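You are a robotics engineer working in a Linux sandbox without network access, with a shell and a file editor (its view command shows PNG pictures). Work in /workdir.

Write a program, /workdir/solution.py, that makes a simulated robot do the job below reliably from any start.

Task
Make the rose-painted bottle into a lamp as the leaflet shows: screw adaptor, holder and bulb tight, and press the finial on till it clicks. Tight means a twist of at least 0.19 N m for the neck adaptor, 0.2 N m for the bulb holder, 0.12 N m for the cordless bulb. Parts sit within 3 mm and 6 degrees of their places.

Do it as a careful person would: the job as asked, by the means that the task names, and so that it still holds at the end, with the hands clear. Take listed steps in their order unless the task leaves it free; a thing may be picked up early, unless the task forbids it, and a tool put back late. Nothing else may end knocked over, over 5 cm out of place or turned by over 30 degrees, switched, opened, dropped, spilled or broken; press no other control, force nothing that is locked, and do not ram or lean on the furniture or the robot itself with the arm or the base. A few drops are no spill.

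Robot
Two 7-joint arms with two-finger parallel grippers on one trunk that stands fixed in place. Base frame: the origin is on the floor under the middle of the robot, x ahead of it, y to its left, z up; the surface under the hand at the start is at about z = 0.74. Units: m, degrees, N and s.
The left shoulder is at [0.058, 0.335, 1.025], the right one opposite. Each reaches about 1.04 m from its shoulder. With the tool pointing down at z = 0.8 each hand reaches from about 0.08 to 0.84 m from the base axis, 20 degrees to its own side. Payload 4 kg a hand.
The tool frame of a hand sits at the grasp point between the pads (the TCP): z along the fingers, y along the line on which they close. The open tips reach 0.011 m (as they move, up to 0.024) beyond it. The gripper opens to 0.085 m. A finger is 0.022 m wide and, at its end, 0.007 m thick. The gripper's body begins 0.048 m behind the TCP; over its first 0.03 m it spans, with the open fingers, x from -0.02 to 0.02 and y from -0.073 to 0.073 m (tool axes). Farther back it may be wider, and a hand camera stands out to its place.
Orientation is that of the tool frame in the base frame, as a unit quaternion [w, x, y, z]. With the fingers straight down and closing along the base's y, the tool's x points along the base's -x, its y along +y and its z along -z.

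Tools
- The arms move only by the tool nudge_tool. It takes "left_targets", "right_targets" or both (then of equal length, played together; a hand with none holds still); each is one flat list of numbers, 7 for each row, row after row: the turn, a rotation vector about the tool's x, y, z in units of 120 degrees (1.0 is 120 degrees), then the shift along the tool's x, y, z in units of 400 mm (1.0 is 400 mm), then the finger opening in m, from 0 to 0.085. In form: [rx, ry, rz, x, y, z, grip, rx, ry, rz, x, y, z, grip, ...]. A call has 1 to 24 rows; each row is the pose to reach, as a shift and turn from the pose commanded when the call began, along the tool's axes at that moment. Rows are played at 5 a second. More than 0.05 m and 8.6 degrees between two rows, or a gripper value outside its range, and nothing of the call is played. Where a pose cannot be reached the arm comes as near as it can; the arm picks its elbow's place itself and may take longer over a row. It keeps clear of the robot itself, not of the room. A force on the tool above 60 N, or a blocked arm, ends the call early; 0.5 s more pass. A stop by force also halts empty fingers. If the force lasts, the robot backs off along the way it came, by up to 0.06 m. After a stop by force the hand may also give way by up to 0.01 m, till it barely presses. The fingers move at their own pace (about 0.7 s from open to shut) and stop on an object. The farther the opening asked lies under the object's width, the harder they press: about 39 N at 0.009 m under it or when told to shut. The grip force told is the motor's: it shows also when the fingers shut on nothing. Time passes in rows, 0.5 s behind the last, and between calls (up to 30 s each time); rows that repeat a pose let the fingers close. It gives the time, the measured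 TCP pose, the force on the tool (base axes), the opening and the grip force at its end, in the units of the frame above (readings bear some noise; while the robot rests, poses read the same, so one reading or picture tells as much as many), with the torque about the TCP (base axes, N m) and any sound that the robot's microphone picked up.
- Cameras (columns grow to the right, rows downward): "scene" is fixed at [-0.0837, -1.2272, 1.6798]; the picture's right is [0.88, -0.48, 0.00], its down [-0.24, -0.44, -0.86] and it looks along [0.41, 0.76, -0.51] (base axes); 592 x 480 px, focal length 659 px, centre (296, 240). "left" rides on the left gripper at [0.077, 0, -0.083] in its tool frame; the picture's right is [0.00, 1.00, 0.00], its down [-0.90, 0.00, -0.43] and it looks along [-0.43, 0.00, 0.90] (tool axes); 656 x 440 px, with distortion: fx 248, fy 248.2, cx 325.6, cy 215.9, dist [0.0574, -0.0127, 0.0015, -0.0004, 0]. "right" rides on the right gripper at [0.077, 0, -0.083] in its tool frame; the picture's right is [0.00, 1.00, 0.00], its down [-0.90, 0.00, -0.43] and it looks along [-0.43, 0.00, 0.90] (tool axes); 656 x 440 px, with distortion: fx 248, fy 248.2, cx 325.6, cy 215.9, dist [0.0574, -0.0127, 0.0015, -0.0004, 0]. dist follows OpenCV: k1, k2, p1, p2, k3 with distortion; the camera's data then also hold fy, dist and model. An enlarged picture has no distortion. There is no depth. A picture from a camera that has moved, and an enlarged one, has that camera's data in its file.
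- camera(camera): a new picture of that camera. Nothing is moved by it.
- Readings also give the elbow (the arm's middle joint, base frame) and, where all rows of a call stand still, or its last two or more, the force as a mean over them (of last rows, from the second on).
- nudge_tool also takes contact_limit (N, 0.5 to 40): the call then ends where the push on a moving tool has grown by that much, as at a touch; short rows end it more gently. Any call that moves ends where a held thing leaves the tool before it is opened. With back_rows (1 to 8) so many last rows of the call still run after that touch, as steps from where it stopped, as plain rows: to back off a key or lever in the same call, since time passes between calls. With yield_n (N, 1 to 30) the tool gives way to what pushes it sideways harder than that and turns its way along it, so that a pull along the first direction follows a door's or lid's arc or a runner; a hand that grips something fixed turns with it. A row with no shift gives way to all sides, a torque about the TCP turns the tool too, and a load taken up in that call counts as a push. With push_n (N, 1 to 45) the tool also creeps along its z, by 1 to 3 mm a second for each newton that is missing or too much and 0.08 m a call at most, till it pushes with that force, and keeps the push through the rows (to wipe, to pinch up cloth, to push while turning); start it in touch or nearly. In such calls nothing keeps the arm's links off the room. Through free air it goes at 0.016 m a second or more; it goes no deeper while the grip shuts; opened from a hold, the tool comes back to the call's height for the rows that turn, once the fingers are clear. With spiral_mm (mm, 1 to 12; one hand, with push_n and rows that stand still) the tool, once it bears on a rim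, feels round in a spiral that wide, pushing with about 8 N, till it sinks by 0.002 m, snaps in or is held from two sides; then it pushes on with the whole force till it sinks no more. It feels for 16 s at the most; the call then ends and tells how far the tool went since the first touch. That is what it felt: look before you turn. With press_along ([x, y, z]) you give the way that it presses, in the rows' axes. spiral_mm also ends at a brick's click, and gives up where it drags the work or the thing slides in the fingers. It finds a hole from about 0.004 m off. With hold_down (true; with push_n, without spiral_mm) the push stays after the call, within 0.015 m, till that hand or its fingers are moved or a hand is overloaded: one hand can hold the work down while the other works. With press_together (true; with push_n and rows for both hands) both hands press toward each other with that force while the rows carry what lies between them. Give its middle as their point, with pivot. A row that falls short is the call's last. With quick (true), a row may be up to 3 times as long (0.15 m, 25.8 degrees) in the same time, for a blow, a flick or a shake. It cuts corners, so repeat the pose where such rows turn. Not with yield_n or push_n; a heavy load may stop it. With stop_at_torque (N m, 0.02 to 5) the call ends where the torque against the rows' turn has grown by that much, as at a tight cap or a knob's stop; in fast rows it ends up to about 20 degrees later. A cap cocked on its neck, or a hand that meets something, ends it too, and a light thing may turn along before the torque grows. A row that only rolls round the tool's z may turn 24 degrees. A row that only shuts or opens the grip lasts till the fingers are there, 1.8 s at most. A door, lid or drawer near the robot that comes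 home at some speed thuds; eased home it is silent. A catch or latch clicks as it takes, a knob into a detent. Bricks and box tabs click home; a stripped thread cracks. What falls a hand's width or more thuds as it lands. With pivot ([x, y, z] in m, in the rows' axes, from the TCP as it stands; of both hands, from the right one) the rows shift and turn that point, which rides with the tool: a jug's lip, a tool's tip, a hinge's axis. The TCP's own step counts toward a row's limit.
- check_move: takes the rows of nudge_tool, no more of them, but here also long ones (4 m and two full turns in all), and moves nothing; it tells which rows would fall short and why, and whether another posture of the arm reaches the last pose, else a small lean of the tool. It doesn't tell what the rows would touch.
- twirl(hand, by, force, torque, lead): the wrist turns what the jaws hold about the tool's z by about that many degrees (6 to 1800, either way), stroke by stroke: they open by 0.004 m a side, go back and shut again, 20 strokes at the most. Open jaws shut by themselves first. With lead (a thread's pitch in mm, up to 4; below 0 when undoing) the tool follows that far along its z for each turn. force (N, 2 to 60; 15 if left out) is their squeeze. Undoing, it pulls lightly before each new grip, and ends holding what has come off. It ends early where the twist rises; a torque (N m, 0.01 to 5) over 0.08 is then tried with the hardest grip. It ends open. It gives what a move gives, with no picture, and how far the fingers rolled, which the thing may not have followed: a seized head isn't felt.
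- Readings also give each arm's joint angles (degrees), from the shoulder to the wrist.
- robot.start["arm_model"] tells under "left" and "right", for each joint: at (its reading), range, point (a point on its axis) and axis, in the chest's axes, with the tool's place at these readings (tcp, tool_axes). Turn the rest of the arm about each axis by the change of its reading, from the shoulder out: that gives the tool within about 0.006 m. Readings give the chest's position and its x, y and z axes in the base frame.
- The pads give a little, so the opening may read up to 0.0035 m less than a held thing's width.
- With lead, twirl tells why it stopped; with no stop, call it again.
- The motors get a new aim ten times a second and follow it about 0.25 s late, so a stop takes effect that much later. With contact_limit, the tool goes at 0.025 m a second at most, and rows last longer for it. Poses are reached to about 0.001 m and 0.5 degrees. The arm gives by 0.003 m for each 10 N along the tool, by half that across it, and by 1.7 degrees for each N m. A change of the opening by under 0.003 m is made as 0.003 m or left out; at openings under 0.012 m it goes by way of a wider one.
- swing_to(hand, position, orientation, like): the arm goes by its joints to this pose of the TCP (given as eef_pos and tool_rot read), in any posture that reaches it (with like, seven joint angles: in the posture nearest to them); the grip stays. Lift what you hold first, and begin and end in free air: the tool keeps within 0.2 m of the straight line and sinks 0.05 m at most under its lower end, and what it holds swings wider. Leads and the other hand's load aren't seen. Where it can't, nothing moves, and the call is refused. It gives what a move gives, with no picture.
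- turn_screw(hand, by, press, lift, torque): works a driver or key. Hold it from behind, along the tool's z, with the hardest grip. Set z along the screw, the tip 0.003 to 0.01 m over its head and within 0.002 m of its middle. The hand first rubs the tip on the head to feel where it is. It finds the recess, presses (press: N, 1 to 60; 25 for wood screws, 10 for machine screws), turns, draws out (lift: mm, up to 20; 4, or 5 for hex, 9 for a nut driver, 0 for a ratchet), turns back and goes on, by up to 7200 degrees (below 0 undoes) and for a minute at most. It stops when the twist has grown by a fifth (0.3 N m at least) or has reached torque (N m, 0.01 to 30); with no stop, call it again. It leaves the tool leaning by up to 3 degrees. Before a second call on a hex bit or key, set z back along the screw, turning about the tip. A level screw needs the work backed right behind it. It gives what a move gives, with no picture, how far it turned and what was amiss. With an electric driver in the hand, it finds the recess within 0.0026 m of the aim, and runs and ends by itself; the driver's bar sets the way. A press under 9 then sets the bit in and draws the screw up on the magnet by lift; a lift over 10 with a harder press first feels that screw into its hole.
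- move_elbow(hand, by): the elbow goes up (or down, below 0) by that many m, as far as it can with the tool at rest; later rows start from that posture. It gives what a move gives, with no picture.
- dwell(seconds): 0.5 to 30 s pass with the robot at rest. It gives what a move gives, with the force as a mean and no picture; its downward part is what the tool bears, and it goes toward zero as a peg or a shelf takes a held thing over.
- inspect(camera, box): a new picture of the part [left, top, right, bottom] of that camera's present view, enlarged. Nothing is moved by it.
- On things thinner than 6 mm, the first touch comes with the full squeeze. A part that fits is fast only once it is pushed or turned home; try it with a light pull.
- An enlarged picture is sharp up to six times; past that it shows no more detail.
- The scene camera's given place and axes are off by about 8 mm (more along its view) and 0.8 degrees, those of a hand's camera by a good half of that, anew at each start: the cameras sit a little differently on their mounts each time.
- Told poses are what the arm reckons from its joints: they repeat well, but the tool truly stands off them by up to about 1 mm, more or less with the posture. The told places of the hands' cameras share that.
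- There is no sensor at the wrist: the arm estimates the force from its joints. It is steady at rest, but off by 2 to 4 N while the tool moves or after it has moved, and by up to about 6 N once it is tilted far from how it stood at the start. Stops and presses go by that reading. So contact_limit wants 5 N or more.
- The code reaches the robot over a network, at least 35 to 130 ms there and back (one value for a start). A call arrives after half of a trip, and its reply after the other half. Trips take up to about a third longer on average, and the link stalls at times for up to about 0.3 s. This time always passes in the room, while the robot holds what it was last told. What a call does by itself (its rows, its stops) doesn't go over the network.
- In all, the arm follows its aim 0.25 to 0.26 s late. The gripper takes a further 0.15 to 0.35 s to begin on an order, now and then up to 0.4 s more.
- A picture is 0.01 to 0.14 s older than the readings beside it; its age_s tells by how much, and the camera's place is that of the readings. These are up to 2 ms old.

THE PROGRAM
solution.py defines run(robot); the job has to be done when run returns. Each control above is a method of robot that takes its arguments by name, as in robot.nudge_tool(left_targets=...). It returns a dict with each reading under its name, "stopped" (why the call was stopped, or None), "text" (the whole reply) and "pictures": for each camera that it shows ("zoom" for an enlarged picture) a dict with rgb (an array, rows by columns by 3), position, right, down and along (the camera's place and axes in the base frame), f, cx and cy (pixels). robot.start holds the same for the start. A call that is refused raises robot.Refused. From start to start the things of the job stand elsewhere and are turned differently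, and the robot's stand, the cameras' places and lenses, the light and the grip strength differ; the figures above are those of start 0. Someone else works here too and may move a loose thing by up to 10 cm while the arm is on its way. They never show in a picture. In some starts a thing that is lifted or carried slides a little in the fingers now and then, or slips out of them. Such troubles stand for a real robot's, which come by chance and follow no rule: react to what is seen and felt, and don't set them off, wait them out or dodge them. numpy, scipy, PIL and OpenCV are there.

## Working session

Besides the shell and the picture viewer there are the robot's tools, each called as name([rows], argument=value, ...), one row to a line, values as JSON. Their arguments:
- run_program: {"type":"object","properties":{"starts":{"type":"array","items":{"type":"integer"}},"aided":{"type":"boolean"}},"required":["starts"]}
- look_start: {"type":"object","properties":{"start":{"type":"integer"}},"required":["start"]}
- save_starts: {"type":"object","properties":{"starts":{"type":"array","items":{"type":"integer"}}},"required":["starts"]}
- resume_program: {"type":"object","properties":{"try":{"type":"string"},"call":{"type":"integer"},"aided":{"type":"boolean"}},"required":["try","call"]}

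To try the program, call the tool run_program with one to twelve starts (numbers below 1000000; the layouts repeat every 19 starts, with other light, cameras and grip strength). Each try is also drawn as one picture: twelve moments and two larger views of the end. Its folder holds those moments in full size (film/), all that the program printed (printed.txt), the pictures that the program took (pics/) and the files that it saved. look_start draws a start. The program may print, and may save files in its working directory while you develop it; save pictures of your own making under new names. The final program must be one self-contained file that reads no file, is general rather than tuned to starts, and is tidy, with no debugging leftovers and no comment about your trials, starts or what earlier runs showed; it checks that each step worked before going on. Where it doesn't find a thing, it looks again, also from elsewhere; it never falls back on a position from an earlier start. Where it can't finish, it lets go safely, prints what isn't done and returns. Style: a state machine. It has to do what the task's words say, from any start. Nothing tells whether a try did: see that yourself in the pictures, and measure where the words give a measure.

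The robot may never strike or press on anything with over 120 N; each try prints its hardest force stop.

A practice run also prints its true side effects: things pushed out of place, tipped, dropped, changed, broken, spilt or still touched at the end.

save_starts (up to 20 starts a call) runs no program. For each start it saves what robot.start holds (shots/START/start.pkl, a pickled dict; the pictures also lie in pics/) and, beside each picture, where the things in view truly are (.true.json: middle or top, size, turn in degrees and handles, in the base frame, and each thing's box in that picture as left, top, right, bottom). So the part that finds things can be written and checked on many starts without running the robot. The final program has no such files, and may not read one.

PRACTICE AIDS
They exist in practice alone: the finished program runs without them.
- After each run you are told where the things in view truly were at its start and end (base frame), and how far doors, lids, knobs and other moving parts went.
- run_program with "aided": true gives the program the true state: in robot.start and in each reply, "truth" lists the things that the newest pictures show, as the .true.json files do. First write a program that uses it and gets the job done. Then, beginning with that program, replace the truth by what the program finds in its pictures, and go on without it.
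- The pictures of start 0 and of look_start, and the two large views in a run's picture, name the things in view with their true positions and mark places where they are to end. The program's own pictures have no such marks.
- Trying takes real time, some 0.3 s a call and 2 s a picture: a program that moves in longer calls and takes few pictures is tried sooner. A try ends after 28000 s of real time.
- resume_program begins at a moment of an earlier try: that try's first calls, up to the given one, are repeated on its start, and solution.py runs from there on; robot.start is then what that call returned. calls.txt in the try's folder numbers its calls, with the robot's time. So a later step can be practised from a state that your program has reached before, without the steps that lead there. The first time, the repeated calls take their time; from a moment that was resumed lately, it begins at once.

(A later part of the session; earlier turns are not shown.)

```bash
cd /workdir; cat src/a_math.py src/b_solids.py src/c_parts.py
```

```text
"""Builds the bottle lamp of the leaflet with two arms.

A state machine runs the leaflet's steps in order. Every part is found by fitting its model to the
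edges in pictures from the hand cameras; every step is checked, and done again where it failed.
Poses are 4 x 4 matrices in the base frame; lengths are in metres, outlines of parts in millimetres.
"""
import collections
import contextlib
import functools
import itertools

import cv2
import numpy as np
from scipy import ndimage
from scipy.sparse.csgraph import dijkstra
from scipy.spatial.distance import cdist
from scipy.spatial.transform import Rotation

MM = 0.001
X, Y, UP = np.eye(3)
DOWN = np.diag([-1.0, 1.0, -1.0])


# ---------------------------------------------------------------- geometry

def norm(v):
    return np.linalg.norm(v, axis=-1)


def unit(v):
    v = np.asarray(v, float)
    return v / np.maximum(norm(v), 1e-12)[..., None]


def rot(axis, degrees):
    return Rotation.from_rotvec(np.radians(degrees) * unit(axis)).as_matrix()


def rotvec(R):
    return Rotation.from_matrix(R).as_rotvec(degrees=True)


def turns(k, a):
    """Rotations about coordinate axis k by the angles a (radians, any shape)."""
    i, j = (k + 1) % 3, (k + 2) % 3
    R = np.zeros(np.shape(a) + (3, 3))
    R[..., k, k] = 1
    R[..., i, i] = R[..., j, j] = np.cos(a)
    R[..., j, i] = np.sin(a)
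    R[..., i, j] = -np.sin(a)
    return R


def angle(a, b):
    return np.degrees(np.arccos(np.clip((unit(a) * unit(b)).sum(-1), -1, 1)))


def align(a, b):
    """The shortest rotation that takes direction a to direction b."""
    axis = np.cross(a, b)
    return rot(axis if norm(axis) > 1e-9 else np.cross(a, [0.6, 0.8, 0.01]), angle(a, b))


def heading(degrees):
    return np.array([np.cos(np.radians(degrees)), np.sin(np.radians(degrees)), 0.0])


def bearing(v):
    return np.degrees(np.arctan2(v[1], v[0]))


def flat(v):
    return np.asarray(v) * [1.0, 1.0, 0.0]


def pose(p=(0, 0, 0), R=np.eye(3)):
    T = np.eye(4)
    T[:3, :3], T[:3, 3] = R, p
    return T


def inv(T):
    return pose(-T[:3, :3].T @ T[:3, 3], T[:3, :3].T)


def apply(T, points):
    """Points moved by a pose, or by each pose of a stack."""
    origin = T[:3, 3] if T.ndim == 2 else T[..., None, :3, 3]
    return np.asarray(points) @ np.swapaxes(T[..., :3, :3], -1, -2) + origin


def shifted(T, by):
    """Poses after a shift in the base frame; stacks of either broadcast."""
    T = T + np.zeros(np.shape(by)[:-1] + (1, 1))
    T[..., :3, 3] += by
    return T


def turned(T, R, about):
    """Pose T after the rotation R about a point."""
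    return pose(about + R @ (T[:3, 3] - about), R @ T[:3, :3])


def along(z):
    return pose((0, 0, z))


def levelled(T):
    """Pose T, spun about its own z till its y is level."""
    y = np.cross(UP, T[:3, 2])
    return T if norm(y) < 0.02 else pose(T[:3, 3], np.c_[np.cross(unit(y), T[:3, 2]), unit(y), T[:3, 2]])


def between(A, B, share):
    w = rotvec(A[:3, :3].T @ B[:3, :3])
    return pose(A[:3, 3] + share * (B[:3, 3] - A[:3, 3]), A[:3, :3] @ rot(w, share * norm(w)))


def ramp(value, low, high):
    return np.clip((value - low) / (high - low), 0, 1)


def grid(reach, step):
    """Shifts (n, 3) within the reach along each axis, a step apart."""
    axes = [np.arange(-np.floor(r / s), np.floor(r / s) + 1) * s for r, s in zip(np.broadcast_to(reach, 3), np.broadcast_to(step, 3))]
    return np.stack(np.meshgrid(*axes), -1).reshape(-1, 3)


def apart(A, B):
    """Distance (m) and angle (degrees) between two poses."""
    return norm(A[:3, 3] - B[:3, 3]), norm(rotvec(A[:3, :3].T @ B[:3, :3]))


# ---------------------------------------------------------------- solids

class Box:
    """A box between two corners (mm)."""

    def __init__(self, low, high):
        self.low, self.high = np.minimum(low, high) * MM, np.maximum(low, high) * MM

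    def distance(self, points):
        d = np.maximum(self.low - points, points - self.high)
        return norm(np.maximum(d, 0)) + np.minimum(d.max(-1), 0)

    def skin(self):
        """Points on the surface."""
        return np.array(list(itertools.product(*(np.linspace(a, b, 2 + int((b - a) / 0.016)) for a, b in zip(self.low, self.high)))))

    def crossing(self, points, eye, inset):
        """From where to where, as shares of the way to the eye, each sight line runs through the bounds."""
        step = eye - points
        step = np.where(np.abs(step) < 1e-9, 1e-9, step)
        a, b = (self.low + inset - points) / step, (self.high - inset - points) / step
        return np.maximum(np.minimum(a, b).max(-1), 0), np.minimum(np.maximum(a, b).min(-1), 1)

    def hides(self, points, eye):
        first, last = self.crossing(points, eye, 0.1 * MM)
        return last > first

    def edges(self, eye):
        """The edges seen from the eye: both ends, the outward direction, and whether they bound the outline."""
        ends, found = (self.low, self.high), []
        for k, si, sj in itertools.product(range(3), (0, 1), (0, 1)):
            i, j = (k + 1) % 3, (k + 2) % 3
            a, out = self.low.copy(), np.zeros(3)
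            a[i], a[j], out[i], out[j] = ends[si][i], ends[sj][j], 2 * si - 1, 2 * sj - 1
            b = a.copy()
            b[k] = self.high[k]
            front = out * (eye - a) > 0
            if front.any():
                found.append((a, b, out, front.sum() == 1))
        return [np.array(column) for column in zip(*found)]


class Lathe(Box):
    """A round (or with four sides, square) solid about z, from a closed outline of radius and height (mm)
    that runs outward at the bottom and inward at the top."""
    CELL, PAD = 0.25, 8.0

    def __init__(self, outline, sides=40):
        outline = np.array(outline, float)
        self.square = sides == 4
        reach, bottom, top = outline[:, 0].max(), outline[:, 1].min(), outline[:, 1].max()
        super().__init__((-reach, -reach, bottom), (reach, reach, top))
        self.floor = bottom - self.PAD
        cells = (outline - (0, self.floor)) / self.CELL
        cells[outline[:, 0] == 0, 0] = -4
        inside = np.zeros((int((top - self.floor + self.PAD) / self.CELL), int((reach + self.PAD) / self.CELL)), np.uint8)
        cv2.fillPoly(inside, [np.round(cells * 16).astype(np.int32)], 1, shift=4)
        outer, inner = (cv2.distanceTransform(m, cv2.DIST_L2, 5) for m in (1 - inside, inside))
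        self.field = (outer - np.maximum(inner - 1, 0)) * self.CELL * MM

        step = unit(np.roll(outline, -1, 0) - outline)
        a = (np.arange(sides) + 0.5) * 2 * np.pi / sides
        r = outline[:, :1] * MM * (np.sqrt(2) if self.square else 1.0)
        self.corners = np.stack(np.broadcast_arrays(r * np.cos(a), r * np.sin(a), outline[:, 1:] * MM), -1)
        a = a + np.pi / sides
        self.normals = np.stack(np.broadcast_arrays(step[:, 1:] * np.cos(a), step[:, 1:] * np.sin(a), -step[:, :1]), -1)
        self.sharp = (angle(step, np.roll(step, 1, 0)) > 48)[:, None], (step[:, 1:] != 0) & self.square
        self.real = (outline[:, :1] > 0), (outline[:, :1] + np.roll(outline[:, :1], -1, 0) > 0)

    def distance(self, points):
        r = np.abs(points[..., :2]).max(-1) if self.square else np.hypot(points[..., 0], points[..., 1])
        u, v = r / MM / self.CELL, (points[..., 2] / MM - self.floor) / self.CELL
        i, j = np.clip(v, 0, self.field.shape[0] - 1), np.minimum(u, self.field.shape[1] - 1)
        near = self.field[(i + 0.5).astype(int), (j + 0.5).astype(int)]
        beyond = np.hypot(v - i, u - j) * self.CELL * MM
        return np.where(beyond > 0, np.maximum(near + 0.7 * beyond, super().distance(points)), near)

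    def skin(self):
        rings = self.corners[:, ::self.corners.shape[1] // (4 if self.square else 10)]
        if self.square:
            rings = np.concatenate([rings + share * (np.roll(rings, 1, 1) - rings) for share in (0, 0.25, 0.5, 0.75)], 1)
        steps = [np.linspace(a, b, 1 + int(norm(b - a).max() / 0.012), endpoint=False) for a, b in zip(rings, np.roll(rings, -1, 0))]
        return np.unique(np.concatenate(steps).reshape(-1, 3).round(5), axis=0)

    def hides(self, points, eye):
        first, last = self.crossing(points, eye, 0.0)
        hidden = last > first
        share = first[hidden, None] + (last - first)[hidden, None] * np.linspace(0.02, 1, 32) ** 1.5
        start = points[hidden, None]
        hidden[hidden] = self.distance(start + share[..., None] * (eye - start)).min(-1, initial=1) < -0.3 * MM
        return hidden

    def edges(self, eye):
        front = ((eye - self.corners) * self.normals).sum(-1) > 0
        found = []
        for axis, sharp in enumerate(self.sharp):
            other = np.roll(front, 1, axis)
            keep = ((front != other) | (sharp & front)) & self.real[axis]
            found.append((self.corners[keep], np.roll(self.corners, -1, 1 - axis)[keep],
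                          (self.normals + np.roll(self.normals, 1, axis))[keep], (front != other)[keep]))
        return [np.concatenate(column) for column in zip(*found)]


class Balls:
    """A solid made of balls (x, y, z, radius), for clearance only."""

    def __init__(self, balls):
        self.centres, self.radii = balls[:, :3], balls[:, 3]
        self.low, self.high = (self.centres - self.radii[:, None]).min(0), (self.centres + self.radii[:, None]).max(0)

    def distance(self, points):
        return (cdist(points, self.centres) - self.radii).min(-1)


class Wire:
    """Straight edges (pairs of ends, mm) that are always in view and hide nothing."""

    def __init__(self, segments):
        self.ends = np.array(segments, float) * MM
        self.low, self.high = np.ones(3), -np.ones(3)

    def hides(self, points, eye):
        return np.zeros(len(points), bool)

    def edges(self, eye):
        a, b = self.ends[:, 0], self.ends[:, 1]
        return a, b, np.cross(b - a, eye - a), np.ones(len(a), bool)


def placed(solids, T):
    """A list of solids as (solid, pose) pairs."""
    return [(s, T) for s in solids]


def moved(body, T):
    return [(s, T @ S) for s, S in body]


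def hidden(body, points, eye):
    """Which points the (solid, pose) pairs hide from the eye."""
    out = np.zeros(len(points), bool)
    for solid, T in body:
        back = inv(T)
        out |= solid.hides(apply(back, points), apply(back, eye))
    return out


def clearance(body, points, far=0.1):
    """Distance of points (..., 3) from the nearest of the (solid, pose) pairs, or far if that is less."""
    shape, points = points.shape[:-1], points.reshape(-1, 3)
    out, low, high = np.full(len(points), far), points.min(0, initial=9), points.max(0, initial=-9)
    for solid, T in body:
        middle = apply(T, (solid.low + solid.high) / 2)
        if norm(middle - middle.clip(low, high)) < norm(solid.high - solid.low) / 2 + far:
            local = apply(inv(T), points)
            near = ((local > solid.low - far) & (local < solid.high + far)).all(-1)
            if near.any():
                out[near] = np.minimum(out[near], solid.distance(local[near]))
    return out.reshape(shape)
# ---------------------------------------------------------------- the kit and the hand

def circle(radius, z):
    points = [radius * heading(a) + z * UP for a in range(0, 361, 15)]
    return Wire(list(zip(points, points[1:])))


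class Kind:
    """A kind of part: its solids (z is up in the lamp, 0 its underside), colour and symmetry."""

    def __init__(self, name, colour, solids, sides=0):
        self.name, self.colour, self.sides = name, colour, sides
        self.body = placed(solids, np.eye(4))
        self.solids = [s for s in solids if isinstance(s, Box)]
        self.height = max(s.high[2] for s in self.solids)
        self.radius = max(s.high[1] for s in self.solids)
        self.middle = UP * self.height / 2
        self.skin = np.concatenate([s.skin for s in self.solids])

    def at(self, T):
        return moved(self.body, T)

    def balls(self, T):
        """Small balls (x, y, z, radius) over the surface of the part at a pose."""
        points = self.skin[np.unique((self.skin / 0.014).round(), axis=0, return_index=True)[1]]
        return np.c_[apply(T, points), np.full(len(points), 4.5 * MM)]


BEAD = [(5.5, 0), (8.5, 0), (12.3, 1.5), (14.25, 4), (14.5, 6.5), (14.25, 9), (12.3, 11.5), (8.5, 13), (5.5, 13)]
FOOT = Kind('foot', 'stone', [Lathe([(0, 0), (55, 0), (55, 24), (51, 28), (31.7, 28), (29.7, 26), (29.7, 12), (0, 12)], 64)])
BOTTLE = Kind('bottle', 'pink', [Lathe([
    (0, 0), (26.5, 0), (29, 2.7), (29, 84), (27.7, 92), (23.9, 100), (19.2, 108), (15.4, 116), (13, 124), (13.2, 143),
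    (13.7, 145), (13.7, 149), (12.7, 150), (10.4, 150), (10.4, 6), (0, 6)])])
ADAPTOR = Kind('neck adaptor', 'brass', [Lathe([
    (0, 14), (14.2, 14), (14.2, 0.7), (14.9, 0), (17.5, 0), (17.5, 16.3), (16.6, 17.2), (4.9, 17.2), (4.9, 78.2), (4, 80), (0, 80)])])
DISH = Kind('dish', 'brass', [Lathe([(5.5, 0), (9, 0), (21, 1.5), (21, 8.5), (5.5, 8.5)])])
BLACK_BEAD = Kind('black bead', 'black', [Lathe(BEAD)])
WHITE_BEAD = Kind('white bead', 'white', [Lathe(BEAD)])
BASE = Kind('shade base', 'black', [
    Lathe([(0, 0), (40.85, 0), (40.85, 17.5), (38, 17.5), (38, 3.5), (34.3, 3.5), (34.3, 16.5), (31.45, 16.5), (31.45, 3.5), (0, 3.5)], 4),
    *(Box((32.9 * x, 32.9 * y, 16), (40.85 * x, 40.85 * y, 17.7)) for x in (1, -1) for y in (1, -1)), circle(5.55, 3.6)], 4)
HOLDER = Kind('bulb holder', 'white', [Lathe([
    (0, 10), (5.2, 10), (5.2, 0), (12.9, 0), (14.9, 1.7), (14.9, 34), (7.4, 34), (7.4, 22), (0, 22)])])
BULB = Kind('bulb', 'white', [Lathe([
    (0, 0), (4, 0), (6.6, 2.5), (6.6, 15), (8.3, 15), (10.4, 20.5), (15.6, 28), (17.5, 35.3), (15.7, 42.5), (10.3, 48.6), (0, 50)])])
PANEL = Kind('panel', 'pink', [Box((-1.5, -32, 0), (1.5, 32, 88))], 2)
ROOF = Kind('roof', 'black', [Lathe([(0, 0), (29, 0), (33.5, 7), (44, 7), (44, 10), (12, 19.2), (0, 19.2)], 4),
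                              Lathe([(0, 19), (11, 19), (11, 33), (2.9, 33), (2.9, 40.2), (2.1, 41), (0, 41)])], 4)
FINIAL = Kind('finial', 'brass', [Lathe([
    (0, 8), (3, 8), (3, 0), (7.9, 0), (7.9, 9), (9.8, 13.2), (10, 18), (7, 23), (2.5, 24.9), (0, 25.2)])])

TABLE, BOARD_TOP = 0.740, 0.749
# The board, seen from its middle with x away from the robot: plate, panel rack, bulb stand and peg.
BOARD = [Box((-150, -357, -9), (150, 357, 0)), Box((-70, -352, 0), (70, -268, 29)),
         Box((-15, -225, 0), (15, -195, 18)), Box((-97, -208, 0), (-87, -198, 9))]
RACK = [pose((x * MM, -0.310, 0.003)) for x in (-54, -18, 18, 54)]

MOUNT = pose((0.0768, 0, -0.0824), Rotation.from_matrix([[0, -0.903, -0.4296], [1, 0, 0], [0, -0.4296, 0.903]]).as_matrix())
WIDE = 0.085


def tip(opening):
    """How far the fingertips reach beyond the TCP."""
    return np.sqrt(0.0575 ** 2 - (0.037 - (WIDE - opening) / 2) ** 2) - 0.033


def hand_edges(opening):
    """The edges of pads and palm that the hand's own camera sees."""
    t, h, found = tip(opening) / MM, opening / 2 / MM, []
    for side in (1, -1):
        found.append(np.array([
            [(-11, h, t - 35), (-11, h, t - 7)], [(-5, h, t), (5, h, t)], [(-10, h, t - 37.2), (9, h, t - 37.2)],
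            [(10.9, h + 1.4, t - 35), (10.9, h + 1.4, t - 6)], [(10.9, h + 6.5, t - 35), (10.9, h + 6.5, t - 6)],
            [(11, h + 2, t - 37.5), (11, h + 6, t - 37.5)], [(10.3, h + 1.5, t - 2.6), (10.3, h + 6, t - 2.6)],
            [(10, 8.9, -48.4), (10, 14.3, -48.4)], [(10, 2, -50), (10, 6.9, -48.65)], [(10, 15.35, -49), (10, 15.35, -52.4)],
        ]) * (1, side, 1))
    return placed([Wire(np.concatenate(found))], np.eye(4))


def hand_solids(opening):
    """Boxes that cover the hand as its own camera sees it."""
    t, h = tip(opening) / MM, opening / 2 / MM
    fingers = [Box((-11.6, side * (h - 0.5), t - 40), (11.6, side * (h + 14.5), t + 0.6)) for side in (1, -1)]
    knuckles = [Box((-21, side * (0.72 * h + 2), -75), (21, side * 80, t - 37)) for side in (1, -1)]
    return placed(fingers + knuckles + [Box((-21, -80, -75), (21, 80, -48))], np.eye(4))


def hand_balls(opening):
    """Balls (x, y, z, radius) that fill hand and wrist; the first PAD_BALLS are the pads."""
    t, h, balls = tip(opening) / MM, opening / 2 / MM, []
    balls += [(x, side * (h + 3.5), t - z, 3.5) for side in (1, -1) for x in (-7.5, 0, 7.5) for z in (3.5, 11, 21, 32)]
    balls += [(x, side * (h + y), t - 0.5, 0.5) for side in (1, -1) for x in (-10.5, 10.5) for y in (0.5, 6.5)]
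    for side in (1, -1):
        balls += [(x, side * (h + 9), t - z, 5) for x in (-3.5, 3.5) for z in (11, 21, 31)]
        balls += [(x, side * (h + 9), t - 46, 10) for x in (-11, 11)] + [(0, side * (h + 21), t - 51, 14)]
        balls += [(x, side * (h / 2 + 12), t / 2 - 64, 13) for x in (-9, 9)]
        balls += [(0, side * (h / 2 + 38), -58, 15), (0, side * 55, -78, 18), (0, side * 8, -58, 9.6), (0, side * 22, -92, 30)]
        balls += [(52, side * 24, -155, 28)]
    balls += [(0, 0, -100, 40), (83, 0, -97, 23), (58, 0, -115, 20), (-42, 0, -92, 20), (-42, 0, -115, 20)]
    balls += [(0, 0, -z, 52) for z in (150, 195, 240, 280)]
    return np.array(balls) * MM


PAD_BALLS = 32
```

```bash
cd /workdir; cat src/d_vision.py src/e_find.py
```

```text
# ---------------------------------------------------------------- pictures and model fits

NEAR_PLAY, FAR_PLAY, SWELL = 0.15 * MM, 0.7 * MM, 0.1 * MM


class View:
    """One picture without distortion, with the camera's pose, the solids that block its sight,
    and the hue that wood has in this camera."""

    def __init__(self, picture, camera, own=(), wood=(0, 0)):
        self.rgb = np.asarray(picture['rgb'])
        self.f, self.centre = picture['f'], np.array([picture['cx'], picture['cy']]) - 0.5
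        self.size = np.array(self.rgb.shape[1::-1])
        self.camera, self.own, self.wood = camera, list(own), wood
        smooth = cv2.GaussianBlur(self.rgb.astype(np.float32), (0, 0), 0.8)
        level = smooth.mean(-1) + 30
        self.features = np.dstack([0.6 * np.log(level), (smooth[..., 0] - smooth[..., 1]) / level,
                                   (smooth[..., 1] - smooth[..., 2]) / level])
        self.slopes = {}

    def hues(self):
        """Per pixel, the logarithms of red over green, of blue over green and of green."""
        red, green, blue = np.moveaxis(np.log(cv2.GaussianBlur(self.rgb.astype(np.float32), (0, 0), 1.0) + 4), -1, 0)
        return np.dstack([red - green, blue - green, green])

    def tones(self):
        """For each colour of the kit, and for the bare table, how well each pixel matches (0 to 1)."""
        u, v, level = np.moveaxis(self.hues - np.float32([*self.wood, 0]), -1, 0)
        wood = np.hypot(u, v) < 0.07
        light = level - (np.median(level[wood]) if wood.mean() > 0.05 else np.log(115))
        green = ramp(-u, 0.36, 0.5)
        pale, rosy = ramp(0.81 * v - 0.59 * u, 0.09, 0.2) * (1 - green), 0.81 * u + 0.59 * v
        grey, yellow = pale * ramp(-rosy, -0.11, -0.05), ramp(-v, 0.1, 0.28)
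        tones = dict(stone=grey, black=grey * ramp(-light, -0.25, -0.02), white=grey * ramp(light, -0.3, 0.05),
                     pink=np.maximum(pale * ramp(rosy, 0.03, 0.09), 0.3 * grey), table=(1 - pale) * (1 - yellow),
                     brass=np.maximum(yellow, 0.6 * ramp(level, np.log(215), np.log(245))))
        return {name: tone.astype(np.float32) for name, tone in tones.items()}

    def open(self):
        """1 where the camera's sight is not blocked by the hand."""
        return 1 - self.cover([apply(T, solid.skin) for solid, T in self.own])

    def cover(self, clouds):
        """1 where the convex hull of one of the point clouds lies in the picture."""
        mask = np.zeros(self.rgb.shape[:2], np.float32)
        for points in clouds:
            points = points[apply(inv(self.camera), points)[:, 2] > 0.012]
            if len(points) > 2:
                cv2.fillConvexPoly(mask, cv2.convexHull(self.project(points).clip(-9000, 9000).astype(np.int32)), 1)
        return mask

    def sees(self, points):
        """Pixels of the points, and 1 for those in the picture and clear of the hand."""
        pixels = self.project(points)
        return pixels, self.within(pixels) * sample(self.open, pixels)

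    def project(self, points):
        local = apply(inv(self.camera), points)
        return self.centre + self.f * local[..., :2] / np.maximum(local[..., 2:], 1e-3)

    def ray(self, pixels):
        pixels = np.asarray(pixels, float)
        return unit(np.concatenate([(pixels - self.centre) / self.f, np.ones_like(pixels[..., :1])], -1) @ self.camera[:3, :3].T)

    def at_height(self, pixels, z):
        ray, eye = self.ray(pixels), self.camera[:3, 3]
        return eye + ray * (z - eye[2]) / np.minimum(ray[..., 2:], -1e-3)

    def within(self, pixels, border=3):
        return ((pixels > border) & (pixels < self.size - 1 - border)).all(-1)


def sample(image, pixels):
    pixels = np.asarray(pixels, np.float32)
    count = pixels.size // 2
    rows = np.resize(pixels, (count // 256 + 1, 256, 2))
    found = cv2.remap(image, rows, None, cv2.INTER_LINEAR, borderMode=cv2.BORDER_REPLICATE)
    return found.reshape((-1,) + image.shape[2:])[:count].reshape(pixels.shape[:-1] + image.shape[2:])


def contour(body, view, others, count):
    """Points along the visible edges of a body, their outward normals in the picture, and which bound the outline."""
    eye, parts = view.camera[:3, 3], []
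    for solid, T in body:
        a, b, out, rim = solid.edges(apply(inv(T), eye))
        parts.append((apply(T, a), apply(T, b), out @ T[:3, :3].T, rim))
    a, b, out, rim = (np.concatenate(column) for column in zip(*parts))
    span = view.project(b) - view.project(a)
    length = norm(span) * (view.within(view.project(a), -200) | view.within(view.project(b), -200))
    ends = np.cumsum(length)
    for tried in (count, 3 * count):
        stations = np.arange(0.5, min(tried, ends[-1] / 2)) * max(ends[-1] / tried, 2)
        k = np.minimum(np.searchsorted(ends, stations), len(ends) - 1)
        points = b[k] + (a - b)[k] * ((ends[k] - stations) / np.maximum(length[k], 1e-9))[:, None]
        pixels = view.project(points)
        keep = view.within(pixels)
        keep[keep] = ~hidden(body + view.own + list(others), points[keep], eye)
        if keep.sum() > count / 3:
            break
    normals = unit(span[k][:, ::-1] * (1, -1))
    normals *= np.copysign(1, ((view.project(points + 1e-4 * out[k]) - pixels) * normals).sum(-1))[:, None]
    return points[keep], normals[keep], rim[k][keep]


def find_edges(view, pixels, normals, reach, tone=None):
    """For each point the offset (pixels) along its normal to the likeliest edge, and that edge's strength (0 to 1).
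    With a tone map, an edge counts more where the part's own colour ends at it."""
    step = np.maximum(reach / 5, 0.7)[:, None]
    offsets = np.arange(-13, 14) * step
    side = (normals[:, ::-1] * (1, -1))[:, None, None] * np.array([-1.5, 0, 1.5])[:, None]
    spots = (pixels[:, None] + offsets[..., None] * normals[:, None])[:, :, None] + side
    line = sample(view.features, spots).mean(2)
    slope = norm(line[:, 2:] - line[:, :-2]) / np.minimum(2 * step, 3)
    left, middle, right = slope[:, :-2], slope[:, 1:-1], slope[:, 2:]
    strength = middle ** 2 / (middle ** 2 + 0.022 ** 2) * ((middle >= left) & (middle >= right))
    liking = strength * (1 + 0.15 * np.log(middle / 0.022 + 1))
    if tone is not None:
        own = sample(tone[0], spots[:, :, 1])
        liking = liking * np.where(tone[1][:, None], 0.3 + np.clip(own[:, :-4] - own[:, 4:], -0.2, 0.7), 1)
    offsets = offsets[:, 2:-2] + step * np.clip(0.5 * (left - right) / np.minimum(left + right - 2 * middle, -1e-9), -1, 1)
    best = (liking * np.exp(-0.5 * (offsets / reach[:, None]) ** 2)).argmax(1)
    rows = np.arange(len(best))
    return offsets[rows, best], strength[rows, best]


def edge_support(view, pixels, normals, blur):
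    """How strongly the picture has an edge across each normal near each pixel (0 to 1), to within blur pixels."""
    level = max(0, int(np.log2(max(blur, 1))))
    if level not in view.slopes:
        small = cv2.resize(view.features, None, fx=0.5 ** level, fy=0.5 ** level, interpolation=cv2.INTER_AREA)
        gx, gy = (cv2.Sobel(small, cv2.CV_32F, *d) / 8 for d in ((1, 0), (0, 1)))
        tensor = np.dstack([(gx * gx).sum(-1), (gx * gy).sum(-1), (gy * gy).sum(-1)])
        view.slopes[level] = tensor / (tensor[..., :1] + tensor[..., 2:] + 0.03 ** 2)
    xx, xy, yy = np.moveaxis(sample(view.slopes[level], (pixels + 0.5) * 0.5 ** level - 0.5), -1, 0)
    u, v = normals[..., 0], normals[..., 1]
    return np.maximum((xx - yy) * (u * u - v * v) + 4 * xy * u * v, 0) * view.within(pixels)


def scan(body, start, view, shifts, blur, others=(), count=70):
    """The support of a body's edges in a view for each shift of its pose; blur is the shifts' spacing (m)."""
    points, normals, _ = contour(moved(body, start), view, others, count)
    if len(points) < 8:
        return np.zeros(len(shifts))
    scale = view.f / apply(inv(view.camera), points)[:, 2].mean()
    return edge_support(view, view.project(points + shifts[:, None]), normals, blur * scale).mean(-1)


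class Fit:
    """A fitted pose, the share of the expected outline that was found on edges, and the spread (m) left in the position."""

    def __init__(self, T, score=0.0, points=0, spread=1.0):
        self.pose, self.score, self.points, self.spread = T, score, points, spread


def fit(body, start, views, slack, tilt, reach=3 * MM, others=(), colour=None, about=(0, 0, 0), count=200, passes=7, tied=False):
    """Fits the pose of a body to the edges in the views. The pose may leave the start by about slack (m, along
    the base axes) and tilt (degrees, about them); reach is how far off the edges may be at first.
    Among several views each camera may be off by a little, more so if they are from unlike postures and not tied together;
    and the whole outline may look a little swollen or shrunk."""
    T, n = start, len(views)
    alike = tied or max(apart(views[0].camera, view.camera)[1] for view in views) < 20
    play = np.full(3 * n, 1e-6 if n == 1 else NEAR_PLAY if alike else FAR_PLAY)
    prior = np.diag(1 / np.concatenate([np.broadcast_to(slack, 3), np.radians(np.broadcast_to(tilt, 3)), play, [SWELL]]) ** 2)
    offsets = np.zeros((n, 3))
    for turn in range(passes):
        centre, rows = apply(T, about), []
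        for k, view in enumerate(views):
            points, normals, rim = contour(moved(body, shifted(T, offsets[k])), view, others, count)
            if len(points) < 6:
                continue
            local = apply(inv(view.camera), points)
            scale = view.f / local[:, 2]
            fine = np.maximum(1.2, 0.25 * MM * scale)
            width = fine * np.maximum(reach * scale / fine, 1) ** max(1 - turn / (passes - 2), 0)
            gap, strength = find_edges(view, view.project(points), normals, width, colour and (view.tones[colour], rim))
            lever = np.c_[normals, -(normals * local[:, :2]).sum(1) / local[:, 2]] @ view.camera[:3, :3].T * scale[:, None]
            rows.append(np.c_[lever, np.cross(points - centre, lever), np.kron(np.eye(n)[k], lever), rim * scale,
                              gap, strength * np.where(rim, 1, 0.6), width, fine, rim])
        if not rows:
            return Fit(T)
        rows = np.concatenate(rows)
        J, (gap, strength, width, fine, rim) = rows[:, :-5], rows[:, -5:].T
        drift = np.r_[centre - apply(start, about), np.radians(rotvec(T[:3, :3] @ start[:3, :3].T)), offsets.ravel(), 0]
        step = np.zeros(len(prior))
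        for narrow in (1.0, 0.6, 0.4):
            weight = strength / (1 + ((gap - J @ step) / (narrow * width)) ** 2) ** 2 / (2 * width * fine)
            H = J.T @ (J * weight[:, None]) + prior
            step = np.linalg.solve(H, J.T @ (weight * gap) - prior @ drift)
        T = shifted(turned(T, rot(step[3:6], np.degrees(norm(step[3:6]))), centre), step[:3])
        offsets = offsets + step[6:-1].reshape(n, 3)
    score = (rim * strength * np.exp(-0.5 * ((gap - J @ step) / fine) ** 2)).sum() / max(rim.sum(), 1)
    return Fit(T, float(score), int(rim.sum()), float(np.sqrt(np.linalg.eigvalsh(np.linalg.inv(H)[:3, :3]).max())))


# ---------------------------------------------------------------- finding things

def calibrate(picture, opening):
    """From a picture of the open fingers: the camera's true pose in the tool frame, the hue of grey, and the fit's score."""
    view, edges = View(picture, MOUNT), hand_edges(opening)
    shifts = grid((0.016, 0.016, 0.021), (0.001, 0.001, 0.003)) @ MOUNT[:3, :3].T
    start = pose(shifts[scan(edges, np.eye(4), view, shifts, MM).argmax()])
    found = fit(edges, start, [view], 0.02, 1.0, reach=MM, count=400, passes=10)
    faces = grid((0.007, 0, 0.012), 0.002) + (0, 0, tip(opening) - 0.018)
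    faces = np.concatenate([faces + side * opening / 2 * Y for side in (1, -1)])
    grey = np.median(sample(view.hues, view.project(apply(found.pose, faces))), 0)[:2]
    return inv(found.pose) @ MOUNT, grey, found.score


def wood_hue(views, grey):
    """The hue of the wooden table and board, which serves as white balance."""
    hues = np.concatenate([view.hues[::4, ::4, :2].reshape(-1, 2) for view in views])
    wood = grey + (0.16, -0.21)
    for reach in (0.2, 0.12, 0.06):
        near = hues[norm(hues - wood) < reach]
        wood = np.median(near, 0) if len(near) > 100 else wood
    return wood


CELL = 2 * MM


def table_map(views, colour, low, high, z, others=()):
    """How well the colour shows at height z in all views, on a grid (x, y) between two corners."""
    points = np.stack(np.meshgrid(np.arange(low[0], high[0], CELL), np.arange(low[1], high[1], CELL), z, indexing='ij'), -1)[:, :, 0]
    total = weight = 0
    for view in views:
        pixels, seen = view.sees(points)
        seen = seen * (1 - sample(view.cover([apply(T, solid.skin) for solid, T in others]), pixels))
        total, weight = total + seen * sample(view.tones[colour], pixels), weight + seen
    return ((total / np.maximum(weight, 0.5)) ** 2).astype(np.float32)


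@functools.cache
def footprint(kind, tilt, yaw):
    """A filter that answers with 1 to the shape of a part seen from above, and with 0 to an even colour."""
    R = rot(UP, yaw) @ rot(Y, tilt)
    reach = norm((kind.skin - kind.middle) @ R.T * (1, 1, 0)).max() + 6 * CELL
    half = int(reach / CELL)
    steps = np.arange(-half, half + 1) * CELL
    points = np.stack(np.meshgrid(steps, steps, np.arange(-7, 8) * min(kind.radius, 0.03) / 7, indexing='ij'), -1)
    inside = (clearance(kind.body, points @ R + kind.middle).min(-1) < MM).astype(np.uint8)
    band = cv2.dilate(inside, np.ones((11, 11), np.uint8)) - cv2.dilate(inside, np.ones((5, 5), np.uint8))
    return (inside / inside.sum() - band / band.sum()).astype(np.float32)


def resting(kind, R, place, ground):
    """The pose of a part turned by R, with its middle over a place and its lowest point on the ground."""
    z = ground - ((kind.skin - kind.middle) @ R.T)[:, 2].min()
    return pose(np.array([place[0], place[1], z]) - R @ kind.middle, R)


def colour_match(kind, T, views, others=()):
    """How far the part's colour, and no bare table, shows within its outline, and less of it outside;
    and how much bare table lies round it."""
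    inner, outer, table = [], [], []
    for view in views:
        points, normals, rim = contour(kind.at(T), view, others, 100)
        if len(points) > 5:
            pixels, scale = view.project(points), view.f / norm(points - view.camera[:3, 3])[:, None]
            step = normals * np.maximum(2.5, 1.3 * MM * scale)
            beside = (pixels + step)[sample(view.cover([apply(T, kind.skin)]), pixels + step) < 0.5]
            outer += list(sample(view.tones[kind.colour], beside))
            table += list(sample(view.tones['table'], beside))
            inner += list((sample(view.tones[kind.colour], pixels - step) - 0.5 * sample(view.tones['table'], pixels - step))[rim])
    return float(np.mean(inner or [0]) - 0.5 * np.mean(outer or [0])), float(np.mean(table or [0]))


def best_views(views, point, count, others=()):
    """The views that show a point largest, with its surroundings clear of the hand and of other things."""
    points, worth = point + grid((0.012, 0.012, 0), 0.012) + 0.004 * UP, []
    for view in views:
        seen = view.sees(points)[1] * ~hidden(others, points, view.camera[:3, 3])
        worth.append(seen.mean() ** 3 * view.f / norm(point - view.camera[:3, 3]))
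    return [views[k] for k in np.argsort(worth)[::-1][:count] if worth[k] > 0.2 * max(max(worth), 300)]


def drawn(kind, start, views, shifts, others=()):
    """The starting pose, after that one of the shifts which puts most of the part's edges on edges in the views."""
    return shifted(start, shifts[sum(scan(kind.body, start, view, shifts, 1.5 * MM, others) for view in views).argmax()])


def match(kind, starts, views, slack, tilt, reach, others=(), held=False):
    """The best fit of a part from several starting poses. Its score includes the match of colour, unless the fingers shade it."""
    def attempt(start, **effort):
        found = fit(kind.body, start, views, slack, tilt, colour=kind.colour, others=others, about=kind.middle, tied=held, **effort)
        found.score *= ramp(found.points, 5, 25) * (held or ramp(colour_match(kind, found.pose, views, others)[0], -0.2, 0.65))
        return found
    if len(starts) > 2:
        rough = sorted((attempt(start, reach=reach, count=70, passes=5) for start in starts), key=lambda f: -f.score)
        starts, reach = [f.pose for f in rough[:2 + len(starts) // 15]], reach / 2
    return max((attempt(start, reach=reach, passes=8) for start in starts), key=lambda f: f.score)


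def better(usual, other, margin):
    """The usual fit, unless the other one scores more by a margin."""
    return other if other.score > usual.score + margin else usual


def match_load(kind, hold, views):
    """The best fit of a pinched part. It may have slid between the pads; that it has swung, or rolled if it is round,
    shows only if there is a view from the side too."""
    found, across = match(kind, [hold], views, 0.7 * MM, (1, 2, 1), 0.6 * MM, held=True), np.cross(Y, hold[:3, 2])
    rolls, lean = (range(-24, 25, 12), 6) if kind in (BULB, FINIAL, WHITE_BEAD, BLACK_BEAD) else ([0], 2)
    searches = [([(0, 0)], MM, 0.03)] + [(itertools.product(range(-30, 31, 10), rolls), 2 * MM, 0.02)] * (len(views) > 1)
    for twists, reach, margin in searches:
        starts = [turned(hold, rot(Y, swing) @ rot(across, roll), 0.015 * UP) for swing, roll in twists]
        starts = [drawn(kind, start, views, grid((0.006, 0, 0.009), 0.001)) for start in starts]
        found = better(found, match(kind, starts, views, (2 * MM, MM, 2 * MM), (lean, 4 * len(views), lean), reach, held=True), margin)
    return found


def search(kind, views, world, low, high, tilt, count=8):
    """The best fit of a part that rests between two corners with about this tilt."""
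    spots, known = [], [(solid, T) for solid, T in world.body() if isinstance(solid, Box) and solid is not BOARD[0]]
    bare = cv2.GaussianBlur(table_map(views, 'table', low, high, TABLE + 0.005, known), (0, 0), (kind.radius + 0.01) / CELL)
    z = apply(resting(kind, rot(Y, tilt), low, BOARD_TOP - 0.003), kind.middle)[2]
    shown = table_map(views, kind.colour, low, high, z, known)
    yaws = range(0, 360, 15) if tilt % 180 else range(0, 90, 10) if kind.sides else [0]
    answers = np.array([cv2.filter2D(shown, -1, footprint(kind, tilt, yaw), borderType=cv2.BORDER_CONSTANT) for yaw in yaws])
    for i, j in peaks((answers.max(0) * ramp(bare, -0.1, 0.5)).astype(np.float32), 11, 0.08):
        place = np.array([low[0] + i * CELL, low[1] + j * CELL, z])
        if clearance(known, place[None])[0] > 5 * MM:
            spots.append((place, yaws[answers[:, i, j].argmax()]))
    best = Fit(None)
    for place, yaw in spots[:count]:
        others = world.body(near=place)
        near = best_views(views, place, 3, others)
        if near and best.score < 0.75:
            starts = [resting(kind, R, place, world.ground(place)) for R in leanings(kind, tilt, yaw)]
            starts = [drawn(kind, start, near, grid((0.014, 0.014, 0), 0.002), others) for start in starts]
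            found = match(kind, starts, near, 0.01, 25, 4 * MM, others)
            gap = world.room(apply(found.pose, kind.skin)).min()
            found.score *= ramp(-abs(gap), -0.014, -0.006) * ramp(colour_match(kind, found.pose, near, others)[1], -0.6, 0.5)
            found.score *= clearance(known, apply(found.pose, kind.middle)[None])[0] > 4 * MM
            best = better(best, found, 0)
    return best


def leanings(kind, tilt, yaw):
    """Turns worth trying for a part whose footprint suggests this tilt and yaw."""
    R = rot(UP, yaw) @ rot(Y, tilt)
    if kind.height < 0.015 and tilt % 180 == 0:
        return [R] + [rot(heading(a), 32) @ R for a in range(0, 360, 60)]
    if tilt % 180 == 0 or kind.sides:
        return [rot(UP, a) @ R for a in ((-7, 0, 7) if kind.sides else (0,))]
    turns_round = range(0, 360, 45) if kind.height < 0.03 else (0, 180)
    return [rot(UP, yaw + a) @ rot(Y, tilt + b) for a in turns_round for b in ((-32, 0) if kind.height < 0.03 else (0, 20))]


def peaks(image, spacing, least):
    """Indices of the local maxima of a map, highest first."""
    found = np.argwhere((image == cv2.dilate(image, np.ones((spacing, spacing), np.uint8))) & (image > least))
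    return found[np.argsort(-image[tuple(found.T)])]


def find_board(views, low, high):
    """The board's pose, from the rack with its four panels."""
    body, middle = [(PANEL.solids[0], T) for T in RACK], np.mean([apply(T, PANEL.middle) for T in RACK], 0)
    pink = cv2.GaussianBlur(table_map(views, 'pink', low, high, BOARD_TOP + 0.06), (0, 0), 0.02 / CELL)
    shifts, found = grid((0.06, 0.04, 0), 0.003), []
    for cell in peaks(pink, 21, 0.03)[:8]:
        start = pose((*(np.add(low[:2], cell * CELL) - middle[:2]), BOARD_TOP))
        near = best_views(views, apply(start, middle), 4)
        if near:
            start = shifted(start, shifts[sum(scan(body, start, view, shifts, 3 * MM, count=150) for view in near).argmax()])
            found.append(fit(body, start, near, (0.02, 0.02, 0.002), (0.01, 0.01, 3), 4 * MM, placed(BOARD[1:2], start), 'pink', middle))
    best = max(found, key=lambda f: f.score, default=Fit(pose((0.5, 0, BOARD_TOP))))
    whole = fit(body + placed(BOARD, np.eye(4)), best.pose, views, (3 * MM, 3 * MM, 1e-6), (0.01, 0.01, 1), about=middle)
    return Fit(shifted(whole.pose, (BOARD_TOP - whole.pose[2, 3]) * UP), best.score)
```

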